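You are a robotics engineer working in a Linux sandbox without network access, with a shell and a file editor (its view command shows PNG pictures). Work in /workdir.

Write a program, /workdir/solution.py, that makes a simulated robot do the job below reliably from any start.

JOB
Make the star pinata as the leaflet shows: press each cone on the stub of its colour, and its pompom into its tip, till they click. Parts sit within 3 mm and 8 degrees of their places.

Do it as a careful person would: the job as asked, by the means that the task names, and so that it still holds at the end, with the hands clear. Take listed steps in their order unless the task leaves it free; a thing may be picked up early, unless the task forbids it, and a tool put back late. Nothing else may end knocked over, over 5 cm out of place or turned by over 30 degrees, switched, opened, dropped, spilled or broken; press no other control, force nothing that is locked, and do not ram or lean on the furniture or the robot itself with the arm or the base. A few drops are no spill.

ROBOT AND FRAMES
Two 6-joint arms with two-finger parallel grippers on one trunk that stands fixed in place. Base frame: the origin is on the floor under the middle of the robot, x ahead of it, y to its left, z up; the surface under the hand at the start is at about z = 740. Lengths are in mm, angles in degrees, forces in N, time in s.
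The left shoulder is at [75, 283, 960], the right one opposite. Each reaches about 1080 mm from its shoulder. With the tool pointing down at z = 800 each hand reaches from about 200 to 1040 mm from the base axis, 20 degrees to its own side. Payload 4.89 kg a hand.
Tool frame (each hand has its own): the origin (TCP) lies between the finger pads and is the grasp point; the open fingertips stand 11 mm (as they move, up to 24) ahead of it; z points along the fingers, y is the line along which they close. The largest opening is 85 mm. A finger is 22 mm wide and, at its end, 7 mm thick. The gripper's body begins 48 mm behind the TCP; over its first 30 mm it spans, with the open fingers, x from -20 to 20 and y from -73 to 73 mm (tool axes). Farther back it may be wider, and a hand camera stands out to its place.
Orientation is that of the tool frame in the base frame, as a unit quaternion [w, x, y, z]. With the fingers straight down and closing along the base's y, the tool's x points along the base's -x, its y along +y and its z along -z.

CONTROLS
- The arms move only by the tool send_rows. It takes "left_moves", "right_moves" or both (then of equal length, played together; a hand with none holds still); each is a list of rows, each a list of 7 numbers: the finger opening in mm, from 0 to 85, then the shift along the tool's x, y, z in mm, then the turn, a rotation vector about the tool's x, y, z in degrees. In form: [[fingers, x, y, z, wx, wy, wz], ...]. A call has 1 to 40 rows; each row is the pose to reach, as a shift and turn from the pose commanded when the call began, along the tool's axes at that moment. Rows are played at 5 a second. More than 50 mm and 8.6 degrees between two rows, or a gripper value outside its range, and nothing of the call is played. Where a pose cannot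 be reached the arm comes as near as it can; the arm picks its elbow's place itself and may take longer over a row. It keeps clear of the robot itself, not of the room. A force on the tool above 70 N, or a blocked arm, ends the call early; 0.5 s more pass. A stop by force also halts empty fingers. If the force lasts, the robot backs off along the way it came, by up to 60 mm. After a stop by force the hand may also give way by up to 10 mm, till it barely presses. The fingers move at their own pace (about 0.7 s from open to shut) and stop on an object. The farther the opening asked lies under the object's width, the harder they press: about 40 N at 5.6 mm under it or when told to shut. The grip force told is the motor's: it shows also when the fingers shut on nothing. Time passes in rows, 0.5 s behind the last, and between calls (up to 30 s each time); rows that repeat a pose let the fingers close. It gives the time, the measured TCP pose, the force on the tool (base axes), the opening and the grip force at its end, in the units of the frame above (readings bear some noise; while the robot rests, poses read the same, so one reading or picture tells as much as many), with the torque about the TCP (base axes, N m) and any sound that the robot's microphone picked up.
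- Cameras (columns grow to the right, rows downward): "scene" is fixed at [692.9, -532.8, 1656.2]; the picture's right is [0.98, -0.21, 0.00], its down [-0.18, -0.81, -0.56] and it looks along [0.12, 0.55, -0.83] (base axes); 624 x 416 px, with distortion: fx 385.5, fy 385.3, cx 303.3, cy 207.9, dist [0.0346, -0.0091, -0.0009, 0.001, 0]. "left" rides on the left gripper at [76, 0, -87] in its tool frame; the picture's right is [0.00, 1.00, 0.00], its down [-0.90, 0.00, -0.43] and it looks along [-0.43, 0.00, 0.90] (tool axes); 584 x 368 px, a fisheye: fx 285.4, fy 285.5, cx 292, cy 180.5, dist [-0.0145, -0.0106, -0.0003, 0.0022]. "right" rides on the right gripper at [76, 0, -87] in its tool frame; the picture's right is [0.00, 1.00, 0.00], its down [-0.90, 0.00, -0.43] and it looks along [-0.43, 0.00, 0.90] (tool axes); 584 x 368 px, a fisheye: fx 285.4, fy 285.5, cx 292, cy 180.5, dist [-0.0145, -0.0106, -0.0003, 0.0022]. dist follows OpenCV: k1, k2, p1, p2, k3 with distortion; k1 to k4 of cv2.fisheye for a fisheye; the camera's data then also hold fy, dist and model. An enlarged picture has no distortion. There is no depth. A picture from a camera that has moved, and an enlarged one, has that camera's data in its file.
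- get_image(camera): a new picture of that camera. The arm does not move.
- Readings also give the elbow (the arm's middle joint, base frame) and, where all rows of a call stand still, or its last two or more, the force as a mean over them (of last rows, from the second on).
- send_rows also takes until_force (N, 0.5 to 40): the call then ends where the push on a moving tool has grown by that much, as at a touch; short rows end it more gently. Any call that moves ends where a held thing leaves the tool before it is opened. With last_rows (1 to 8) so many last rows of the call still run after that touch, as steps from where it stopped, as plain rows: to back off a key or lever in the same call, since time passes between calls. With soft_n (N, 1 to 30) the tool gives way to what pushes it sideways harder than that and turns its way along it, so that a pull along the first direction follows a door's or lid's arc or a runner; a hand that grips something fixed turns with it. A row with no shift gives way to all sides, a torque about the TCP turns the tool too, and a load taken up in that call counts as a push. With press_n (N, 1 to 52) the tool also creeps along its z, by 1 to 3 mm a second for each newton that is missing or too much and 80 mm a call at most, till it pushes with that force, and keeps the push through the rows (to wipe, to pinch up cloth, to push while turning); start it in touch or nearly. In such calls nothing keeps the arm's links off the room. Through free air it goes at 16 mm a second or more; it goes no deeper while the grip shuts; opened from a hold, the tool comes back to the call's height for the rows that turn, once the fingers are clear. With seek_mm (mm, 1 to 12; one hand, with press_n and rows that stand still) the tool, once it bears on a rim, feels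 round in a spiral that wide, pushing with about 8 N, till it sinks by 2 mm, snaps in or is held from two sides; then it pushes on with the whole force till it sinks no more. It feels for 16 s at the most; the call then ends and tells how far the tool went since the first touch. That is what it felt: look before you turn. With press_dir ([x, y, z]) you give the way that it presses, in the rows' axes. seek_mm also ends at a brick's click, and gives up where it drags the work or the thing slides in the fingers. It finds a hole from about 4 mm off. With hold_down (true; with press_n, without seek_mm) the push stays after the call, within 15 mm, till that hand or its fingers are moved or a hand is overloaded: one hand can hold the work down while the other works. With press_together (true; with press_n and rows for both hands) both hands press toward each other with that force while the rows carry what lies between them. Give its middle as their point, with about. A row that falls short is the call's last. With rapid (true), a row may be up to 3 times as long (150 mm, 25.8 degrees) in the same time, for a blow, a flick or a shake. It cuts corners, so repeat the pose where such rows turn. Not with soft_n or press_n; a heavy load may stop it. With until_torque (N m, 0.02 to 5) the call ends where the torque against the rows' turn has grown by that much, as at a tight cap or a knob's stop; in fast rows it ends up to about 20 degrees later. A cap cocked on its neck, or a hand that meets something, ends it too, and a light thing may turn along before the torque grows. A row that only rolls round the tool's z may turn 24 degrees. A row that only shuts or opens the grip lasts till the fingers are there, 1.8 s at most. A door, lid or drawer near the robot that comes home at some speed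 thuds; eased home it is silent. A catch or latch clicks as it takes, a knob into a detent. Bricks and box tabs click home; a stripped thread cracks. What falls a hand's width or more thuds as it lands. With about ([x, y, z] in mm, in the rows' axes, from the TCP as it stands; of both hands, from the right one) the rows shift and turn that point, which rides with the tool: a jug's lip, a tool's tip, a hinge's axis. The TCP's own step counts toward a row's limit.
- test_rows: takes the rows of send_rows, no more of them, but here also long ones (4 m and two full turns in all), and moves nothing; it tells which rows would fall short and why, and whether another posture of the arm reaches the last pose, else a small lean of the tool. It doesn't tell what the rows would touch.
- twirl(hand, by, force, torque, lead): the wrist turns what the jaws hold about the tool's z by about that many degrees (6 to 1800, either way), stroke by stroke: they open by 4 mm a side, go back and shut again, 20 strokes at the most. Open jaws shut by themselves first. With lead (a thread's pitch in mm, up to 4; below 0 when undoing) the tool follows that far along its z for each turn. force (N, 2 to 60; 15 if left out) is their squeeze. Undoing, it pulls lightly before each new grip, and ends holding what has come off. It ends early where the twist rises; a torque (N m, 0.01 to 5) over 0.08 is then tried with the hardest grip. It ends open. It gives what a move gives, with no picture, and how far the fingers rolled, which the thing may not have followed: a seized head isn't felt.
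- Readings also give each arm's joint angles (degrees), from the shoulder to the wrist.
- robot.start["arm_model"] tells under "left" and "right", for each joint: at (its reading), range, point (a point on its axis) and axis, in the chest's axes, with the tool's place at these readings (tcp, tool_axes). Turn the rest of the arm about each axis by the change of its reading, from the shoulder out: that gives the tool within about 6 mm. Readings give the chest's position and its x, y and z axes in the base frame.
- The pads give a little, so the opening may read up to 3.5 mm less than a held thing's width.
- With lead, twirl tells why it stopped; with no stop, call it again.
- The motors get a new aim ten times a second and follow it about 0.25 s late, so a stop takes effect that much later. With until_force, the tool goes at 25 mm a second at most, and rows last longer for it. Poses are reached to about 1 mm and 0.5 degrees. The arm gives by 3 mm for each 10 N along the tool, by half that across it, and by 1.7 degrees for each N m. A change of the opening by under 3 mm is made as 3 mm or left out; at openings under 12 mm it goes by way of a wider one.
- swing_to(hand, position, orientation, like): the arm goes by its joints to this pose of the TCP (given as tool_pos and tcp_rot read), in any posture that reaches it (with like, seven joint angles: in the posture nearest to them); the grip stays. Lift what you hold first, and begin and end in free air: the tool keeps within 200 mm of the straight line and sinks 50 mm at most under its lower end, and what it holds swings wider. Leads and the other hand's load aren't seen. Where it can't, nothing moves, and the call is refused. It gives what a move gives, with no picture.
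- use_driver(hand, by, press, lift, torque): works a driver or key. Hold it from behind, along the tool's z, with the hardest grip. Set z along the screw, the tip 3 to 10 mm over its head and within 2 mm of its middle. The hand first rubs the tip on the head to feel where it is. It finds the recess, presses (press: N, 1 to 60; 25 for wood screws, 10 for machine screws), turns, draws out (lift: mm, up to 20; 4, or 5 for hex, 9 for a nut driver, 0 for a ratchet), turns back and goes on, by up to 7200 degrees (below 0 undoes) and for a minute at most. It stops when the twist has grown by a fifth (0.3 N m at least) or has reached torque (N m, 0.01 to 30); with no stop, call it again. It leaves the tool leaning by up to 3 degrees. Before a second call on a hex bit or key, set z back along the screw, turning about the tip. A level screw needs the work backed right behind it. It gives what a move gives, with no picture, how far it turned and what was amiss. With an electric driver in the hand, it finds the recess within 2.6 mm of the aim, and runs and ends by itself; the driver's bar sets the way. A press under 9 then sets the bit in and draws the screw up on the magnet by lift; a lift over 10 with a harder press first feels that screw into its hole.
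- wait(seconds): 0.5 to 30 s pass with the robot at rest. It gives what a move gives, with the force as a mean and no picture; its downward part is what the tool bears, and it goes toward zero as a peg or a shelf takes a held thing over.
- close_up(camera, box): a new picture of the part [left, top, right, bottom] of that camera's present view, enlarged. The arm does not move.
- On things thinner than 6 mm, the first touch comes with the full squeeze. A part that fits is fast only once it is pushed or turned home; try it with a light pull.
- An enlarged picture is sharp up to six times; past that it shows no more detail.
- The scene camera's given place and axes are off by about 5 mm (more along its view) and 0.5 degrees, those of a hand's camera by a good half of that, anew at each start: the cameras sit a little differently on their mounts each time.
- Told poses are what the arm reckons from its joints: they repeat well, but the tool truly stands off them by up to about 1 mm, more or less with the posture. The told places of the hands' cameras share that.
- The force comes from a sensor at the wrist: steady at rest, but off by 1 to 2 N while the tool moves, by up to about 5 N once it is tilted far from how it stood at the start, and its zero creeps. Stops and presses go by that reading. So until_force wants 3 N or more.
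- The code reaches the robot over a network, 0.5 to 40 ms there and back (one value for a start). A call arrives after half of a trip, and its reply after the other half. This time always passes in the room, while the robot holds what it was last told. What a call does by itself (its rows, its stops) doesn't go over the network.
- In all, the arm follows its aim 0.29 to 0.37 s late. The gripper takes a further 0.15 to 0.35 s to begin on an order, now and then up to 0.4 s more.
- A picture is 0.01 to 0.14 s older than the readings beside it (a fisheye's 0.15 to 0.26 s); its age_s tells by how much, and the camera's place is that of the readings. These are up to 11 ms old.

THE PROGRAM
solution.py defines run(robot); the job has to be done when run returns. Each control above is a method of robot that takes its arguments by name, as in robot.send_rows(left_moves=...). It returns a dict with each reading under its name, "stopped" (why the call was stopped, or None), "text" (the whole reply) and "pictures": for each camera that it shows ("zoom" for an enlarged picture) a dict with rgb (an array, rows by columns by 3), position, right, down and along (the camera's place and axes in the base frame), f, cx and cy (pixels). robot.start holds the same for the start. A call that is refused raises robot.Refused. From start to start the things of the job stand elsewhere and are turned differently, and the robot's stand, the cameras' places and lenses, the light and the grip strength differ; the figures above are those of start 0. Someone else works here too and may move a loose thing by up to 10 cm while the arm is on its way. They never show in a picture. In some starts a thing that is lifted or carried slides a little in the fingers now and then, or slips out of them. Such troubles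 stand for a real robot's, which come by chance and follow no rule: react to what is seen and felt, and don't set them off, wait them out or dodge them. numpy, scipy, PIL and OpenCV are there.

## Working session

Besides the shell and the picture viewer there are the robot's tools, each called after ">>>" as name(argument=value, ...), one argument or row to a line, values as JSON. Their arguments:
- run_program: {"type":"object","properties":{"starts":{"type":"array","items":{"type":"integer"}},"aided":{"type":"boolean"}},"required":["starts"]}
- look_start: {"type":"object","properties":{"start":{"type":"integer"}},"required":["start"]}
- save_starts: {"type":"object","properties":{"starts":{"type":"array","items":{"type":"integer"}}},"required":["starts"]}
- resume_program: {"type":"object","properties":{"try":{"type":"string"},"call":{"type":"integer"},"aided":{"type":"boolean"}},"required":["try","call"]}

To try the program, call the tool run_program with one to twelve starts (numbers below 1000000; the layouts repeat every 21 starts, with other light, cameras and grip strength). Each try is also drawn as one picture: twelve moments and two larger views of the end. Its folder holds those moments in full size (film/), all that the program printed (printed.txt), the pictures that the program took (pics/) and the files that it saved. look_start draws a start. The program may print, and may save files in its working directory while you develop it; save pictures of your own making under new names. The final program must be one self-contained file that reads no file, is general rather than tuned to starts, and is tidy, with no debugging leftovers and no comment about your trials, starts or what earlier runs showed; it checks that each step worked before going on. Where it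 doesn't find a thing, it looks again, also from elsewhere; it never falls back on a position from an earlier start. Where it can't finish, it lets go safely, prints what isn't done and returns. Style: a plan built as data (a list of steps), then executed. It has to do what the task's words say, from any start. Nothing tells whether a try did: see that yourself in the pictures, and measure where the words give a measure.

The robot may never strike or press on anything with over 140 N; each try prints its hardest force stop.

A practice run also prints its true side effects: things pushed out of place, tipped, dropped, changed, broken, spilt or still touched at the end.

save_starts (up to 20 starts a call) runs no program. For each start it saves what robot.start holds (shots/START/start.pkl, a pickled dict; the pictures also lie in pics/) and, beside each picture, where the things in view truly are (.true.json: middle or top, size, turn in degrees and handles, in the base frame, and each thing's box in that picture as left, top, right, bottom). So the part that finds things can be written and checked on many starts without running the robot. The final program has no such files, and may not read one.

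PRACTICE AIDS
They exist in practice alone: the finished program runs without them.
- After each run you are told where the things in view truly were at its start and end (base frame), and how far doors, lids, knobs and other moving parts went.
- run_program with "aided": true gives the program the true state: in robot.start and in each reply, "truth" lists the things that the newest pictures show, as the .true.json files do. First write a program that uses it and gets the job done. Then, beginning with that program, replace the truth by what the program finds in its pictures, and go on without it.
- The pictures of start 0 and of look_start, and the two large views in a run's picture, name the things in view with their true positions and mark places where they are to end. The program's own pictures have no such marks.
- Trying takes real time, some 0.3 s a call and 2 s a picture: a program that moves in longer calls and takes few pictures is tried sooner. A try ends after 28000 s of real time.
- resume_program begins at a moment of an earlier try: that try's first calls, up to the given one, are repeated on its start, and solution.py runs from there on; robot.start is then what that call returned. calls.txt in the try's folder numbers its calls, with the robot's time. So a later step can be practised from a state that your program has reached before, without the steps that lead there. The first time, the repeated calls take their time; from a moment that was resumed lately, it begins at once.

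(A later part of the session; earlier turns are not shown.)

>>> run_program(
  starts=[20,42,49,50,51,52,53,54,56,68,80,82],
)

```text
start 20: the program ran to its end; ended at 1203 s after 572 calls; force stops 0; side effects: none; picture: runs/035_start20/film.png
truly, at the start (base frame, mm): papered pinata pot middle [811.0, -7.0, 812.0], turned 0.0 degrees; yellow cone middle [822.0, 251.0, 765.0], turned 156.0 degrees; red cone middle [936.0, 527.0, 756.0], turned 13.0 degrees; blue cone middle [680.0, 356.0, 763.0], turned 104.0 degrees; orange cone middle [892.0, 405.0, 765.0], turned -90.0 degrees; green cone middle [808.0, 339.0, 765.0], turned -78.0 degrees; pink cone middle [761.0, 453.0, 765.0], turned 110.0 degrees; purple cone middle [746.0, 257.0, 765.0], turned 2.0 degrees; yellow pompom middle [669.0, -314.0, 750.0], turned -122.0 degrees; red pompom middle [727.0, -377.0, 749.0], turned -38.0 degrees; blue pompom middle [865.0, -195.0, 768.0], turned -90.0 degrees; orange pompom middle [735.0, -195.0, 768.0], turned -90.0 degrees; green pompom middle [796.0, -376.0, 750.0], turned 144.0 degrees; pink pompom middle [800.0, -325.0, 768.0], turned -90.0 degrees; purple pompom middle [683.0, -238.0, 750.0], turned 83.0 degrees; pompom board middle [800.0, -260.0, 751.0], turned -90.0 degrees
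truly, at the end (base frame, mm): papered pinata pot middle [749.0, 61.0, 812.0], turned 79.0 degrees; yellow cone middle [749.0, 61.0, 934.0], turned -105.0 degrees; red cone middle [767.0, 154.0, 874.0], turned -166.0 degrees; blue cone middle [678.0, 123.0, 874.0], turned -131.0 degrees; orange cone middle [660.0, 31.0, 874.0], turned -65.0 degrees; green cone middle [731.0, -31.0, 874.0], turned -6.0 degrees; pink cone middle [820.0, -1.0, 874.0], turned 53.0 degrees; purple cone middle [838.0, 92.0, 874.0], turned 111.0 degrees; yellow pompom middle [749.0, 61.0, 987.0], turned -164.0 degrees; red pompom middle [777.0, 201.0, 897.0], turned 138.0 degrees; blue pompom middle [642.0, 155.0, 897.0], turned 63.0 degrees; orange pompom middle [615.0, 15.0, 897.0], turned 103.0 degrees; green pompom middle [722.0, -78.0, 897.0], turned 147.0 degrees; pink pompom middle [856.0, -32.0, 897.0], turned -144.0 degrees; purple pompom middle [883.0, 107.0, 897.0], turned -133.0 degrees
The star pinata is finished.

start 42: the program ran to its end; ended at 1156 s after 551 calls; force stops 0; side effects: none; picture: runs/035_start42/film.png
truly, at the start (base frame, mm): papered pinata pot middle [779.0, 22.0, 812.0], turned -39.0 degrees; yellow cone middle [700.0, 303.0, 767.0], turned -158.0 degrees; red cone middle [880.0, 481.0, 795.0], turned -92.0 degrees; blue cone middle [721.0, 384.0, 765.0], turned 13.0 degrees; orange cone middle [809.0, 313.0, 765.0], turned -113.0 degrees; green cone middle [692.0, 510.0, 765.0], turned 97.0 degrees; pink cone middle [787.0, 380.0, 765.0], turned 2.0 degrees; purple cone middle [870.0, 407.0, 765.0], turned -115.0 degrees; yellow pompom middle [735.0, -210.0, 768.0], turned -90.0 degrees; red pompom middle [800.0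, -145.0, 768.0], turned -90.0 degrees; blue pompom middle [865.0, -145.0, 768.0], turned -90.0 degrees; orange pompom middle [683.0, -166.0, 749.0], turned 69.0 degrees; green pompom middle [758.0, -338.0, 750.0], turned -19.0 degrees; pink pompom middle [670.0, -310.0, 750.0], turned -125.0 degrees; purple pompom middle [911.0, -279.0, 749.0], turned 60.0 degrees; pompom board middle [800.0, -210.0, 751.0], turned -90.0 degrees
truly, at the end (base frame, mm): papered pinata pot middle [741.0, 86.0, 812.0], turned 80.0 degrees; yellow cone middle [741.0, 86.0, 934.0], turned -169.0 degrees; red cone middle [757.0, 179.0, 874.0], turned 0.0 degrees; blue cone middle [669.0, 147.0, 874.0], turned -127.0 degrees; orange cone middle [653.0, 54.0, 874.0], turned -66.0 degrees; green cone middle [725.0, -7.0, 874.0], turned -1.0 degrees; pink cone middle [813.0, 26.0, 874.0], turned 53.0 degrees; purple cone middle [830.0, 119.0, 874.0], turned 116.0 degrees; yellow pompom middle [741.0, 86.0, 987.0], turned 46.0 degrees; red pompom middle [765.0, 226.0, 897.0], turned 26.0 degrees; blue pompom middle [632.0, 177.0, 897.0], turned 34.0 degrees; orange pompom middle [608.0, 37.0, 897.0], turned 91.0 degrees; green pompom middle [717.0, -54.0, 897.0], turned 117.0 degrees; pink pompom middle [850.0, -5.0, 897.0], turned 135.0 degrees; purple pompom middle [874.0, 135.0, 897.0], turned 171.0 degrees
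The star pinata is finished.

start 49: the program ran to its end; ended at 897 s after 320 calls; force stops 0; side effects: pinata cone green on the floor; picture: runs/035_start49/film.png
truly, at the start (base frame, mm): papered pinata pot middle [851.0, 112.0, 812.0], turned 164.0 degrees; yellow cone middle [726.0, 367.0, 795.0], turned -88.0 degrees; red cone middle [842.0, 436.0, 765.0], turned 37.0 degrees; blue cone middle [813.0, 524.0, 765.0], turned 149.0 degrees; orange cone middle [802.0, 370.0, 795.0], turned -88.0 degrees; green cone middle [681.0, 448.0, 763.0], turned 88.0 degrees; pink cone middle [891.0, 518.0, 765.0], turned 91.0 degrees; purple cone middle [883.0, 360.0, 765.0], turned 167.0 degrees; yellow pompom middle [676.0, -166.0, 750.0], turned 115.0 degrees; red pompom middle [800.0, -95.0, 768.0], turned -90.0 degrees; blue pompom middle [865.0, -95.0, 768.0], turned -90.0 degrees; orange pompom middle [878.0, -290.0, 750.0], turned -178.0 degrees; green pompom middle [735.0, -225.0, 768.0], turned -90.0 degrees; pink pompom middle [810.0, -282.0, 750.0], turned 109.0 degrees; purple pompom middle [712.0, -298.0, 749.0], turned -50.0 degrees; cone board middle [799.0, 446.0, 744.0], turned -88.0 degrees
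truly, at the end (base frame, mm): papered pinata pot middle [751.0, 73.0, 812.0], turned -79.0 degrees; yellow cone middle [726.0, 367.0, 795.0], turned -88.0 degrees; red cone middle [842.0, 436.0, 765.0], turned 37.0 degrees; blue cone middle [840.0, 42.0, 874.0], turned 79.0 degrees; orange cone middle [823.0, 134.0, 874.0], turned -30.0 degrees; green cone middle [418.0, 244.0, 16.0], turned -148.0 degrees; pink cone middle [891.0, 518.0, 765.0], turned 91.0 degrees; purple cone middle [883.0, 360.0, 765.0], turned 167.0 degrees; yellow pompom middle [676.0, -166.0, 750.0], turned 115.0 degrees; red pompom middle [800.0, -95.0, 768.0], turned -90.0 degrees; blue pompom middle [865.0, -95.0, 768.0], turned -90.0 degrees; orange pompom middle [878.0, -290.0, 750.0], turned -178.0 degrees; green pompom middle [735.0, -225.0, 768.0], turned -90.0 degrees; pink pompom middle [810.0, -282.0, 750.0], turned 109.0 degrees; purple pompom middle [712.0, -298.0, 749.0], turned -50.0 degrees; cone board middle [799.0, 446.0, 744.0], turned -88.0 degrees
fit cone green: the green cone slipped out of the fingers
fit cone green: the green cone is not in sight
fit cone green: the green cone is not in sight
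fit cone green: the green cone is not in sight
fit cone green: the green cone is not in sight
fit cone green: the green cone is not in sight
fit cone green: the green cone is not in sight
fit cone green: the green cone is not in sight
Not done: fit cone green, fit cone red, fit cone purple, fit cone pink, fit cone yellow, station pompom, fit pompom orange, fit pompom blue, fit pompom red, fit pompom purple, fit pompom pink, fit pompom green, fit pompom yellow, inspect

start 50: the program ran to its end; ended at 1252 s after 584 calls; force stops 0; side effects: none; picture: runs/035_start50/film.png
truly, at the start (base frame, mm): papered pinata pot middle [802.0, 116.0, 812.0], turned -170.0 degrees; yellow cone middle [830.0, 451.0, 765.0], turned -49.0 degrees; red cone middle [880.0, 530.0, 765.0], turned 35.0 degrees; blue cone middle [724.0, 450.0, 795.0], turned -90.0 degrees; orange cone middle [652.0, 290.0, 756.0], turned 177.0 degrees; green cone middle [689.0, 555.0, 765.0], turned -77.0 degrees; pink cone middle [760.0, 590.0, 763.0], turned 130.0 degrees; purple cone middle [876.0, 374.0, 795.0], turned -90.0 degrees; yellow pompom middle [865.0, -295.0, 750.0], turned -137.0 degrees; red pompom middle [800.0, -95.0, 768.0], turned -90.0 degrees; blue pompom middle [721.0, -270.0, 749.0], turned -166.0 degrees; orange pompom middle [735.0, -95.0, 768.0], turned -90.0 degrees; green pompom middle [682.0, -217.0, 750.0], turned -60.0 degrees; pink pompom middle [795.0, -288.0, 749.0], turned 113.0 degrees; purple pompom middle [676.0, -152.0, 750.0], turned 91.0 degrees; pompom board middle [800.0, -160.0, 751.0], turned -90.0 degrees
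truly, at the end (base frame, mm): papered pinata pot middle [752.0, 96.0, 812.0], turned 80.0 degrees; yellow cone middle [752.0, 96.0, 934.0], turned -168.0 degrees; red cone middle [768.0, 189.0, 874.0], turned 176.0 degrees; blue cone middle [680.0, 156.0, 874.0], turned 67.0 degrees; orange cone middle [664.0, 63.0, 874.0], turned -64.0 degrees; green cone middle [736.0, 3.0, 874.0], turned 0.0 degrees; pink cone middle [824.0, 35.0, 874.0], turned 6.0 degrees; purple cone middle [841.0, 128.0, 874.0], turned -46.0 degrees; yellow pompom middle [752.0, 96.0, 987.0], turned -106.0 degrees; red pompom middle [777.0, 235.0, 897.0], turned -10.0 degrees; blue pompom middle [643.0, 187.0, 897.0], turned 16.0 degrees; orange pompom middle [619.0, 47.0, 897.0], turned 51.0 degrees; green pompom middle [728.0, -44.0, 897.0], turned 60.0 degrees; pink pompom middle [861.0, 5.0, 897.0], turned 148.0 degrees; purple pompom middle [885.0, 144.0, 897.0], turned -144.0 degrees
The star pinata is finished.

start 51: the program ran to its end; ended at 1226 s after 567 calls; force stops 0; side effects: none; picture: runs/035_start51/film.png
truly, at the start (base frame, mm): papered pinata pot middle [761.0, -122.0, 812.0], turned -130.0 degrees; yellow cone middle [849.0, 248.0, 765.0], turned -89.0 degrees; red cone middle [782.0, 259.0, 765.0], turned 179.0 degrees; blue cone middle [700.0, 237.0, 764.0], turned -111.0 degrees; orange cone middle [765.0, 130.0, 764.0], turned -25.0 degrees; green cone middle [720.0, 373.0, 762.0], turned 166.0 degrees; pink cone middle [779.0, 358.0, 764.0], turned -14.0 degrees; purple cone middle [890.0, 348.0, 765.0], turned 105.0 degrees; yellow pompom middle [872.0, -485.0, 750.0], turned -30.0 degrees; red pompom middle [800.0, -295.0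, 768.0], turned -90.0 degrees; blue pompom middle [865.0, -295.0, 768.0], turned -90.0 degrees; orange pompom middle [672.0, -467.0, 750.0], turned -147.0 degrees; green pompom middle [678.0, -327.0, 749.0], turned -119.0 degrees; pink pompom middle [800.0, -425.0, 768.0], turned -90.0 degrees; purple pompom middle [748.0, -486.0, 750.0], turned 16.0 degrees; cone board middle [813.0, 246.0, 744.0], turned -87.0 degrees
truly, at the end (base frame, mm): papered pinata pot middle [749.0, -56.0, 812.0], turned 78.0 degrees; yellow cone middle [749.0, -56.0, 934.0], turned -167.0 degrees; red cone middle [768.0, 37.0, 874.0], turned 174.0 degrees; blue cone middle [679.0, 7.0, 874.0], turned -132.0 degrees; orange cone middle [660.0, -86.0, 874.0], turned -75.0 degrees; green cone middle [730.0, -148.0, 874.0], turned -1.0 degrees; pink cone middle [820.0, -118.0, 874.0], turned 48.0 degrees; purple cone middle [839.0, -26.0, 874.0], turned 114.0 degrees; yellow pompom middle [749.0, -56.0, 987.0], turned -113.0 degrees; red pompom middle [778.0, 83.0, 897.0], turned 47.0 degrees; blue pompom middle [643.0, 38.0, 897.0], turned 25.0 degrees; orange pompom middle [615.0, -101.0, 897.0], turned 31.0 degrees; green pompom middle [721.0, -195.0, 897.0], turned 56.0 degrees; pink pompom middle [855.0, -150.0, 897.0], turned -145.0 degrees; purple pompom middle [884.0, -11.0, 897.0], turned -170.0 degrees
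The star pinata is finished.

start 52: the program ran to its end; ended at 1251 s after 580 calls; force stops 0; side effects: none; picture: runs/035_start52/film.png
truly, at the start (base frame, mm): papered pinata pot middle [766.0, -54.0, 812.0], turned -9.0 degrees; yellow cone middle [708.0, 164.0, 761.0], turned 7.0 degrees; red cone middle [916.0, 362.0, 763.0], turned -135.0 degrees; blue cone middle [776.0, 299.0, 765.0], turned -49.0 degrees; orange cone middle [709.0, 398.0, 765.0], turned 67.0 degrees; green cone middle [890.0, 281.0, 765.0], turned 23.0 degrees; pink cone middle [804.0, 392.0, 765.0], turned 82.0 degrees; purple cone middle [876.0, 224.0, 795.0], turned -90.0 degrees; yellow pompom middle [668.0, -320.0, 749.0], turned 147.0 degrees; red pompom middle [800.0, -245.0, 768.0], turned -90.0 degrees; blue pompom middle [755.0, -426.0, 755.0], turned -104.0 degrees; orange pompom middle [735.0, -245.0, 768.0], turned -90.0 degrees; green pompom middle [672.0, -274.0, 749.0], turned -158.0 degrees; pink pompom middle [694.0, -378.0, 750.0], turned 107.0 degrees; purple pompom middle [840.0, -420.0, 750.0], turned -5.0 degrees; pompom board middle [800.0, -310.0, 751.0], turned -90.0 degrees
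truly, at the end (base frame, mm): papered pinata pot middle [753.0, 20.0, 812.0], turned 80.0 degrees; yellow cone middle [753.0, 20.0, 934.0], turned 41.0 degrees; red cone middle [769.0, 113.0, 874.0], turned 169.0 degrees; blue cone middle [680.0, 80.0, 874.0], turned -127.0 degrees; orange cone middle [665.0, -13.0, 874.0], turned -59.0 degrees; green cone middle [737.0, -73.0, 874.0], turned -15.0 degrees; pink cone middle [826.0, -40.0, 874.0], turned 54.0 degrees; purple cone middle [841.0, 53.0, 874.0], turned -42.0 degrees; yellow pompom middle [753.0, 20.0, 987.0], turned -97.0 degrees; red pompom middle [777.0, 160.0, 897.0], turned -16.0 degrees; blue pompom middle [644.0, 110.0, 897.0], turned -75.0 degrees; orange pompom middle [620.0, -29.0, 897.0], turned 104.0 degrees; green pompom middle [729.0, -120.0, 897.0], turned 62.0 degrees; pink pompom middle [862.0, -71.0, 897.0], turned 153.0 degrees; purple pompom middle [886.0, 69.0, 897.0], turned -149.0 degrees
The star pinata is finished.

start 53: the program ran to its end; ended at 1282 s after 624 calls; force stops 0; side effects: none; picture: runs/035_start53/film.png
truly, at the start (base frame, mm): papered pinata pot middle [821.0, 149.0, 812.0], turned -132.0 degrees; yellow cone middle [856.0, 326.0, 765.0], turned 174.0 degrees; red cone middle [927.0, 499.0, 765.0], turned -55.0 degrees; blue cone middle [774.0, 400.0, 795.0], turned -90.0 degrees; orange cone middle [1014.0, 248.0, 756.0], turned -169.0 degrees; green cone middle [774.0, 476.0, 795.0], turned -90.0 degrees; pink cone middle [851.0, 425.0, 765.0], turned 129.0 degrees; purple cone middle [932.0, 411.0, 765.0], turned 18.0 degrees; yellow pompom middle [732.0, -306.0, 750.0], turned 105.0 degrees; red pompom middle [930.0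, -328.0, 749.0], turned -79.0 degrees; blue pompom middle [720.0, -142.0, 750.0], turned 127.0 degrees; orange pompom middle [716.0, -236.0, 750.0], turned -151.0 degrees; green pompom middle [854.0, -347.0, 749.0], turned -65.0 degrees; pink pompom middle [850.0, -275.0, 768.0], turned -90.0 degrees; purple pompom middle [915.0, -275.0, 768.0], turned -90.0 degrees; pompom board middle [850.0, -210.0, 751.0], turned -90.0 degrees
truly, at the end (base frame, mm): papered pinata pot middle [729.0, 87.0, 812.0], turned 79.0 degrees; yellow cone middle [729.0, 87.0, 934.0], turned -167.0 degrees; red cone middle [748.0, 179.0, 874.0], turned -179.0 degrees; blue cone middle [658.0, 149.0, 874.0], turned 51.0 degrees; orange cone middle [640.0, 56.0, 874.0], turned -76.0 degrees; green cone middle [711.0, -6.0, 874.0], turned -177.0 degrees; pink cone middle [800.0, 25.0, 874.0], turned 55.0 degrees; purple cone middle [818.0, 117.0, 874.0], turned 116.0 degrees; yellow pompom middle [729.0, 87.0, 987.0], turned -109.0 degrees; red pompom middle [757.0, 226.0, 897.0], turned -71.0 degrees; blue pompom middle [622.0, 180.0, 897.0], turned 177.0 degrees; orange pompom middle [595.0, 41.0, 897.0], turned 16.0 degrees; green pompom middle [701.0, -52.0, 897.0], turned 59.0 degrees; pink pompom middle [836.0, -7.0, 897.0], turned -15.0 degrees; purple pompom middle [864.0, 132.0, 897.0], turned -95.0 degrees
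fit pompom blue: the blue pompom slipped out of the fingers
The star pinata is finished.

start 54: the program ran to its end; ended at 1345 s after 628 calls; force stops 0; side effects: none; picture: runs/035_start54/film.png
truly, at the start (base frame, mm): papered pinata pot middle [801.0, 31.0, 812.0], turned -100.0 degrees; yellow cone middle [765.0, 287.0, 762.0], turned -136.0 degrees; red cone middle [905.0, 472.0, 765.0], turned -30.0 degrees; blue cone middle [734.0, 443.0, 765.0], turned 72.0 degrees; orange cone middle [840.0, 351.0, 765.0], turned 70.0 degrees; green cone middle [660.0, 603.0, 756.0], turned -33.0 degrees; pink cone middle [800.0, 493.0, 795.0], turned -80.0 degrees; purple cone middle [830.0, 271.0, 761.0], turned 41.0 degrees; yellow pompom middle [946.0, -129.0, 750.0], turned -152.0 degrees; red pompom middle [843.0, -341.0, 750.0], turned 70.0 degrees; blue pompom middle [865.0, -145.0, 768.0], turned -90.0 degrees; orange pompom middle [695.0, -156.0, 750.0], turned 63.0 degrees; green pompom middle [667.0, -230.0, 749.0], turned -176.0 degrees; pink pompom middle [909.0, -308.0, 749.0], turned 44.0 degrees; purple pompom middle [654.0, -335.0, 750.0], turned 94.0 degrees
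truly, at the end (base frame, mm): papered pinata pot middle [753.0, 76.0, 812.0], turned 80.0 degrees; yellow cone middle [753.0, 76.0, 934.0], turned -96.0 degrees; red cone middle [770.0, 169.0, 874.0], turned 179.0 degrees; blue cone middle [681.0, 137.0, 874.0], turned -128.0 degrees; orange cone middle [664.0, 45.0, 874.0], turned -70.0 degrees; green cone middle [736.0, -17.0, 874.0], turned -27.0 degrees; pink cone middle [825.0, 15.0, 874.0], turned -113.0 degrees; purple cone middle [842.0, 108.0, 874.0], turned -60.0 degrees; yellow pompom middle [753.0, 76.0, 987.0], turned -114.0 degrees; red pompom middle [779.0, 216.0, 897.0], turned -96.0 degrees; blue pompom middle [645.0, 168.0, 897.0], turned 26.0 degrees; orange pompom middle [619.0, 29.0, 897.0], turned 65.0 degrees; green pompom middle [727.0, -63.0, 897.0], turned 82.0 degrees; pink pompom middle [861.0, -16.0, 897.0], turned 115.0 degrees; purple pompom middle [887.0, 124.0, 897.0], turned -152.0 degrees
fit pompom orange: the orange pompom lies badly in the fingers
fit pompom yellow: the yellow pompom lies badly in the fingers
The star pinata is finished.

start 56: the program ran to its end; ended at 1165 s after 561 calls; force stops 0; side effects: none; picture: runs/035_start56/film.png
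truly, at the start (base frame, mm): papered pinata pot middle [793.0, 11.0, 812.0], turned 177.0 degrees; yellow cone middle [878.0, 327.0, 765.0], turned 38.0 degrees; red cone middle [708.0, 242.0, 767.0], turned -154.0 degrees; blue cone middle [723.0, 317.0, 765.0], turned -164.0 degrees; orange cone middle [884.0, 428.0, 765.0], turned -85.0 degrees; green cone middle [675.0, 461.0, 763.0], turned -111.0 degrees; pink cone middle [706.0, 388.0, 765.0], turned -110.0 degrees; purple cone middle [876.0, 274.0, 795.0], turned -90.0 degrees; yellow pompom middle [853.0, -388.0, 750.0], turned 158.0 degrees; red pompom middle [800.0, -195.0, 768.0], turned -90.0 degrees; blue pompom middle [677.0, -312.0, 749.0], turned -108.0 degrees; orange pompom middle [684.0, -353.0, 749.0], turned 70.0 degrees; green pompom middle [735.0, -325.0, 768.0], turned -90.0 degrees; pink pompom middle [800.0, -325.0, 768.0], turned -90.0 degrees; purple pompom middle [908.0, -290.0, 749.0], turned -74.0 degrees; cone board middle [800.0, 350.0, 744.0], turned -90.0 degrees
truly, at the end (base frame, mm): papered pinata pot middle [750.0, 68.0, 812.0], turned 77.0 degrees; yellow cone middle [750.0, 68.0, 934.0], turned -102.0 degrees; red cone middle [770.0, 160.0, 874.0], turned 171.0 degrees; blue cone middle [680.0, 132.0, 874.0], turned -128.0 degrees; orange cone middle [660.0, 40.0, 874.0], turned -72.0 degrees; green cone middle [729.0, -24.0, 874.0], turned -8.0 degrees; pink cone middle [819.0, 4.0, 874.0], turned 53.0 degrees; purple cone middle [840.0, 96.0, 874.0], turned -70.0 degrees; yellow pompom middle [750.0, 68.0, 987.0], turned -148.0 degrees; red pompom middle [781.0, 206.0, 897.0], turned -36.0 degrees; blue pompom middle [645.0, 164.0, 897.0], turned -56.0 degrees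; orange pompom middle [614.0, 25.0, 897.0], turned 27.0 degrees; green pompom middle [719.0, -71.0, 897.0], turned -136.0 degrees; pink pompom middle [854.0, -29.0, 897.0], turned -142.0 degrees; purple pompom middle [885.0, 110.0, 897.0], turned -133.0 degrees
The star pinata is finished.

start 68: the program ran to its end; ended at 1485 s after 691 calls; force stops 0; side effects: none; picture: runs/035_start68/film.png
truly, at the start (base frame, mm): papered pinata pot middle [811.0, -17.0, 812.0], turned 175.0 degrees; yellow cone middle [731.0, 129.0, 762.0], turned 29.0 degrees; red cone middle [984.0, 365.0, 756.0], turned -161.0 degrees; blue cone middle [792.0, 278.0, 765.0], turned -166.0 degrees; orange cone middle [694.0, 244.0, 765.0], turned -54.0 degrees; green cone middle [795.0, 157.0, 765.0], turned -47.0 degrees; pink cone middle [765.0, 349.0, 765.0], turned -63.0 degrees; purple cone middle [872.0, 290.0, 765.0], turned -114.0 degrees; yellow pompom middle [678.0, -303.0, 750.0], turned 110.0 degrees; red pompom middle [800.0, -295.0, 768.0], turned -90.0 degrees; blue pompom middle [677.0, -372.0, 750.0], turned -119.0 degrees; orange pompom middle [735.0, -295.0, 768.0], turned -90.0 degrees; green pompom middle [886.0, -490.0, 750.0], turned -173.0 degrees; pink pompom middle [726.0, -523.0, 750.0], turned 56.0 degrees; purple pompom middle [798.0, -492.0, 750.0], turned -160.0 degrees; cone board middle [800.0, 263.0, 744.0], turned -89.0 degrees
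truly, at the end (base frame, mm): papered pinata pot middle [747.0, -35.0, 812.0], turned 77.0 degrees; yellow cone middle [747.0, -35.0, 934.0], turned -106.0 degrees; red cone middle [769.0, 56.0, 874.0], turned -81.0 degrees; blue cone middle [678.0, 29.0, 874.0], turned -130.0 degrees; orange cone middle [657.0, -62.0, 874.0], turned -71.0 degrees; green cone middle [725.0, -127.0, 874.0], turned -9.0 degrees; pink cone middle [815.0, -100.0, 874.0], turned 45.0 degrees; purple cone middle [837.0, -8.0, 874.0], turned 113.0 degrees; yellow pompom middle [747.0, -35.0, 987.0], turned -91.0 degrees; red pompom middle [780.0, 103.0, 897.0], turned -36.0 degrees; blue pompom middle [644.0, 62.0, 897.0], turned -71.0 degrees; orange pompom middle [611.0, -76.0, 897.0], turned 102.0 degrees; green pompom middle [714.0, -173.0, 897.0], turned 72.0 degrees; pink pompom middle [850.0, -133.0, 897.0], turned 127.0 degrees; purple pompom middle [883.0, 5.0, 897.0], turned 91.0 degrees
fit pompom blue: the blue pompom lies badly in the fingers
fit pompom purple: the purple pompom slipped out of the fingers
fit pompom purple: the purple pompom slipped out of the fingers
fit pompom yellow: the yellow pompom lies badly in the fingers
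The star pinata is finished.

start 80: the program ran to its end; ended at 1310 s after 615 calls; force stops 0; side effects: none; picture: runs/035_start80/film.png
truly, at the start (base frame, mm): papered pinata pot middle [898.0, 178.0, 812.0], turned -47.0 degrees; yellow cone middle [760.0, 327.0, 763.0], turned -34.0 degrees; red cone middle [926.0, 526.0, 795.0], turned -90.0 degrees; blue cone middle [896.0, 431.0, 765.0], turned -36.0 degrees; orange cone middle [863.0, 274.0, 756.0], turned -63.0 degrees; green cone middle [760.0, 437.0, 765.0], turned 32.0 degrees; pink cone middle [844.0, 546.0, 765.0], turned -59.0 degrees; purple cone middle [847.0, 424.0, 765.0], turned 11.0 degrees; yellow pompom middle [785.0, -160.0, 768.0], turned -90.0 degrees; red pompom middle [758.0, -285.0, 750.0], turned 171.0 degrees; blue pompom middle [961.0, -162.0, 749.0], turned 58.0 degrees; orange pompom middle [785.0, -95.0, 768.0], turned -90.0 degrees; green pompom middle [902.0, -282.0, 750.0], turned 75.0 degrees; pink pompom middle [732.0, -169.0, 749.0], turned -158.0 degrees; purple pompom middle [738.0, -232.0, 755.0], turned -150.0 degrees; pompom board middle [850.0, -160.0, 751.0], turned -90.0 degrees
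truly, at the end (base frame, mm): papered pinata pot middle [745.0, 90.0, 812.0], turned 79.0 degrees; yellow cone middle [745.0, 90.0, 934.0], turned -175.0 degrees; red cone middle [763.0, 183.0, 874.0], turned 12.0 degrees; blue cone middle [674.0, 152.0, 874.0], turned -127.0 degrees; orange cone middle [656.0, 60.0, 874.0], turned 116.0 degrees; green cone middle [727.0, -2.0, 874.0], turned -9.0 degrees; pink cone middle [816.0, 28.0, 874.0], turned 52.0 degrees; purple cone middle [834.0, 121.0, 874.0], turned 109.0 degrees; yellow pompom middle [745.0, 90.0, 987.0], turned 81.0 degrees; red pompom middle [772.0, 229.0, 897.0], turned -109.0 degrees; blue pompom middle [638.0, 183.0, 897.0], turned -120.0 degrees; orange pompom middle [611.0, 44.0, 897.0], turned 107.0 degrees; green pompom middle [718.0, -49.0, 897.0], turned 71.0 degrees; pink pompom middle [852.0, -3.0, 897.0], turned 123.0 degrees; purple pompom middle [879.0, 136.0, 897.0], turned -102.0 degrees
The star pinata is finished.

start 82: the program ran to its end; ended at 1506 s after 749 calls; force stops 0; side effects: none; picture: runs/035_start82/film.png
truly, at the start (base frame, mm): papered pinata pot middle [856.0, 57.0, 812.0], turned 0.0 degrees; yellow cone middle [701.0, 195.0, 756.0], turned -118.0 degrees; red cone middle [729.0, 310.0, 763.0], turned -89.0 degrees; blue cone middle [808.0, 302.0, 765.0], turned -18.0 degrees; orange cone middle [893.0, 201.0, 766.0], turned -160.0 degrees; green cone middle [783.0, 394.0, 795.0], turned -94.0 degrees; pink cone middle [902.0, 509.0, 756.0], turned -39.0 degrees; purple cone middle [925.0, 297.0, 765.0], turned -64.0 degrees; yellow pompom middle [966.0, -363.0, 749.0], turned 102.0 degrees; red pompom middle [715.0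, -250.0, 750.0], turned -4.0 degrees; blue pompom middle [915.0, -245.0, 768.0], turned -90.0 degrees; orange pompom middle [785.0, -245.0, 768.0], turned -90.0 degrees; green pompom middle [750.0, -425.0, 750.0], turned 105.0 degrees; pink pompom middle [902.0, -424.0, 749.0], turned 127.0 degrees; purple pompom middle [814.0, -425.0, 753.0], turned 103.0 degrees; pompom board middle [850.0, -310.0, 751.0], turned -90.0 degrees
truly, at the end (base frame, mm): papered pinata pot middle [747.0, 20.0, 812.0], turned 79.0 degrees; yellow cone middle [747.0, 20.0, 934.0], turned 4.0 degrees; red cone middle [765.0, 113.0, 874.0], turned 172.0 degrees; blue cone middle [676.0, 81.0, 874.0], turned -124.0 degrees; orange cone middle [658.0, -11.0, 874.0], turned -71.0 degrees; green cone middle [730.0, -73.0, 874.0], turned -176.0 degrees; pink cone middle [819.0, -42.0, 874.0], turned 35.0 degrees; purple cone middle [836.0, 51.0, 874.0], turned 112.0 degrees; yellow pompom middle [747.0, 20.0, 987.0], turned 162.0 degrees; red pompom middle [774.0, 159.0, 897.0], turned -142.0 degrees; blue pompom middle [640.0, 112.0, 897.0], turned 63.0 degrees; orange pompom middle [613.0, -27.0, 897.0], turned 103.0 degrees; green pompom middle [721.0, -120.0, 897.0], turned 71.0 degrees; pink pompom middle [855.0, -73.0, 897.0], turned 136.0 degrees; purple pompom middle [881.0, 67.0, 897.0], turned 159.0 degrees
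fit pompom purple: the purple pompom lies badly in the fingers
fit pompom purple: the purple pompom lies badly in the fingers
fit pompom purple: the purple pompom lies badly in the fingers
fit pompom yellow: the yellow pompom does not line up
fit pompom yellow: the yellow pompom lies badly in the fingers
The star pinata is finished.
```

View /workdir/runs/035_start49/film.png

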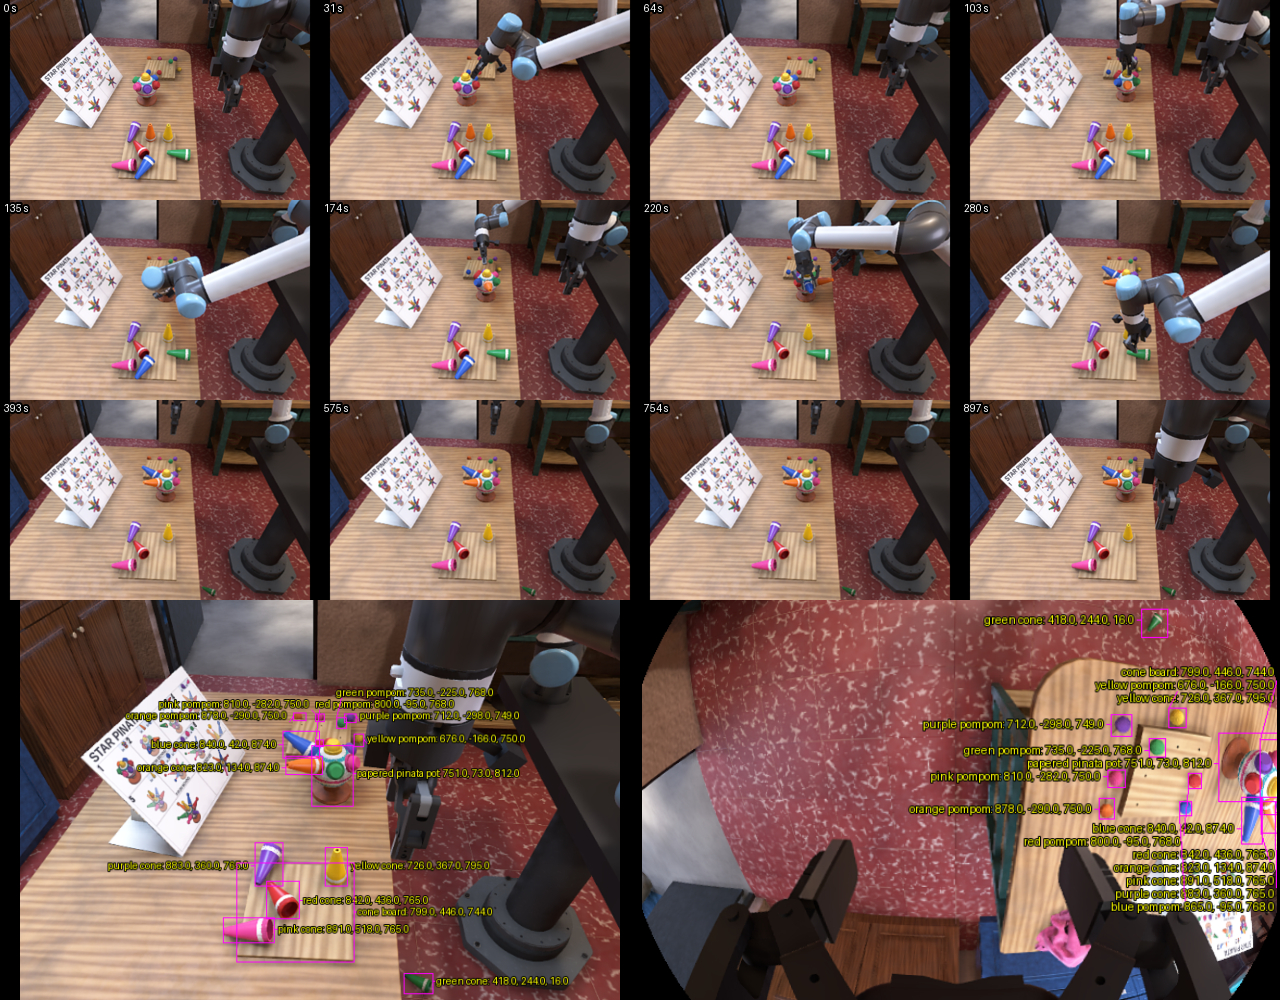

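View /workdir/runs/035_start20/film.png

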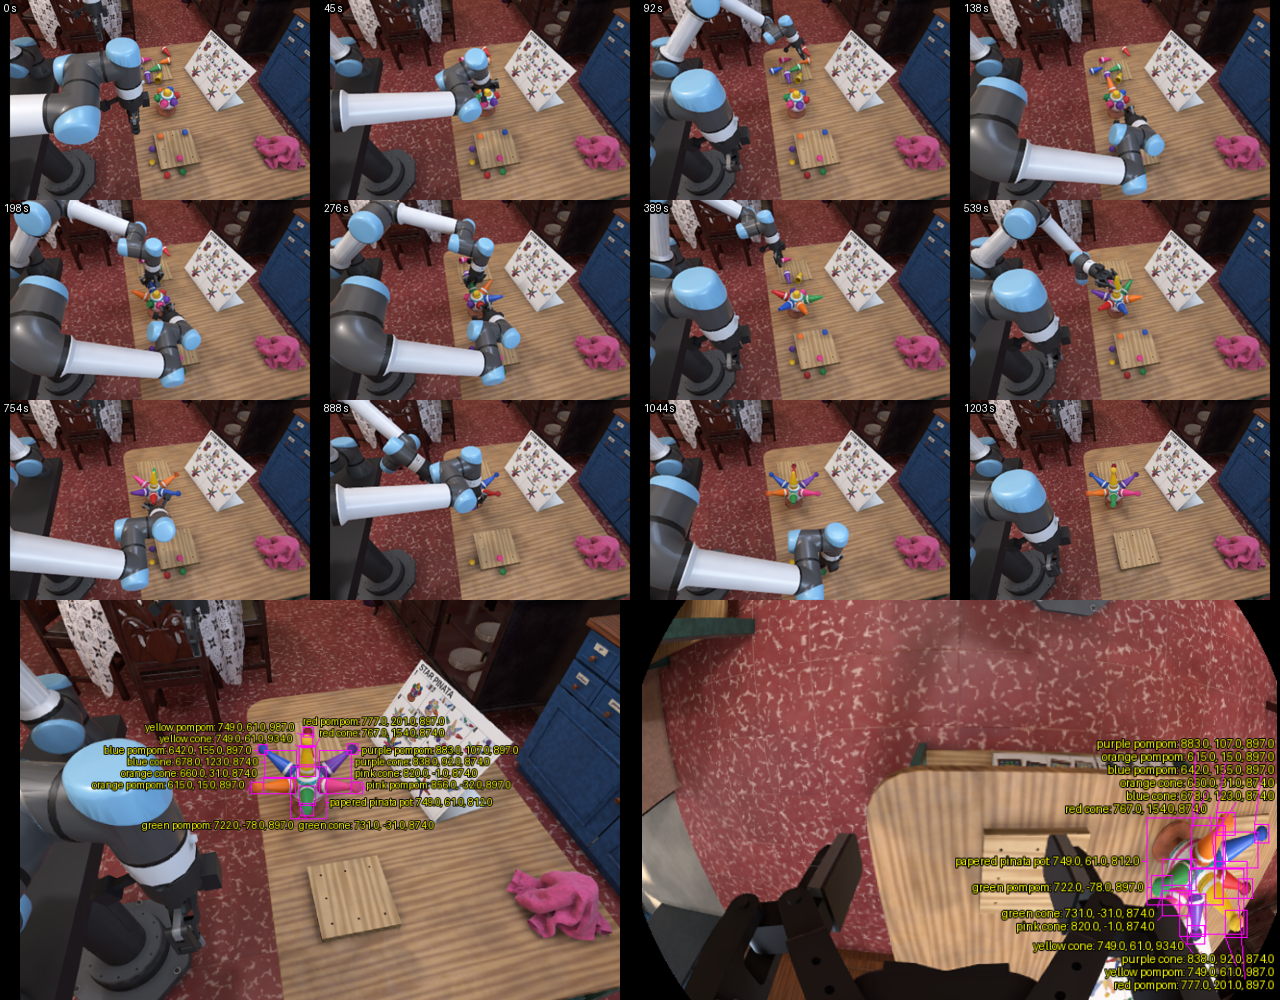

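```bash
cd /workdir && ls runs/035_start49 && wc -l runs/035_start49/calls.txt && cut -c1-220 runs/035_start49/calls.txt | sed -n 95,175p
```

```text
calls.txt
film
film.png
pics
printed.txt
solution.py
320 runs/035_start49/calls.txt
95 208.5 s send_rows
96 209.9 s send_rows
97 211.8 s send_rows
98 215.7 s send_rows
99 219.8 s send_rows
100 219.8 s close_up
101 219.9 s close_up
102 222.2 s send_rows
103 225.6 s send_rows
104 225.6 s close_up
105 225.7 s close_up
106 232.8 s send_rows
107 234.6 s send_rows
108 235.6 s send_rows
109 236.6 s send_rows
110 237.6 s send_rows
111 238.8 s send_rows
112 240.4 s send_rows
113 241.8 s send_rows
114 243.6 s send_rows
115 243.6 s close_up
116 248.0 s send_rows
117 255.0 s send_rows
118 255.0 s close_up
119 257.7 s send_rows
120 259.9 s send_rows
121 264.5 s send_rows
122 264.5 s close_up
123 266.1 s send_rows
124 267.1 s send_rows
125 270.9 s send_rows
126 273.8 s send_rows
127 273.8 s close_up
128 280.2 s send_rows
129 282.1 s send_rows
130 282.2 s close_up
131 284.1 s send_rows
132 286.7 s send_rows
133 288.3 s send_rows
134 290.3 s send_rows
135 292.4 s send_rows
136 293.4 s send_rows
137 298.3 s send_rows
138 299.9 s send_rows
139 303.1 s send_rows
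140 303.1 s close_up
141 306.0 s send_rows
142 306.0 s close_up
143 309.4 s send_rows
144 309.4 s close_up
145 312.2 s send_rows
146 312.2 s close_up
147 320.9 s send_rows
148 320.9 s close_up
149 323.4 s send_rows
150 323.4 s close_up
151 325.5 s send_rows
152 327.9 s send_rows
153 327.9 s close_up
154 330.4 s send_rows
155 330.4 s close_up
156 343.8 s send_rows
157 347.5 s send_rows
158 347.5 s close_up
159 351.8 s send_rows
160 351.8 s close_up
161 355.5 s send_rows
162 355.5 s close_up
163 359.8 s send_rows
164 359.8 s close_up
165 393.4 s send_rows
166 393.4 s close_up
167 396.3 s send_rows
168 396.3 s close_up
169 400.0 s send_rows
170 400.0 s close_up
171 402.9 s send_rows
172 402.9 s close_up
173 411.7 s send_rows
174 411.7 s close_up
175 414.2 s send_rows
```

```bash
cd /workdir && ls runs/035_start49/pics | grep -v json | sed -n 1,400p | awk -F_ '$1>=126 && $1<=142' | tr '\n' ' '; echo
```

```text
126_zoom.png 127_zoom.png 130_zoom.png 131_zoom.png 142_zoom.png 
```

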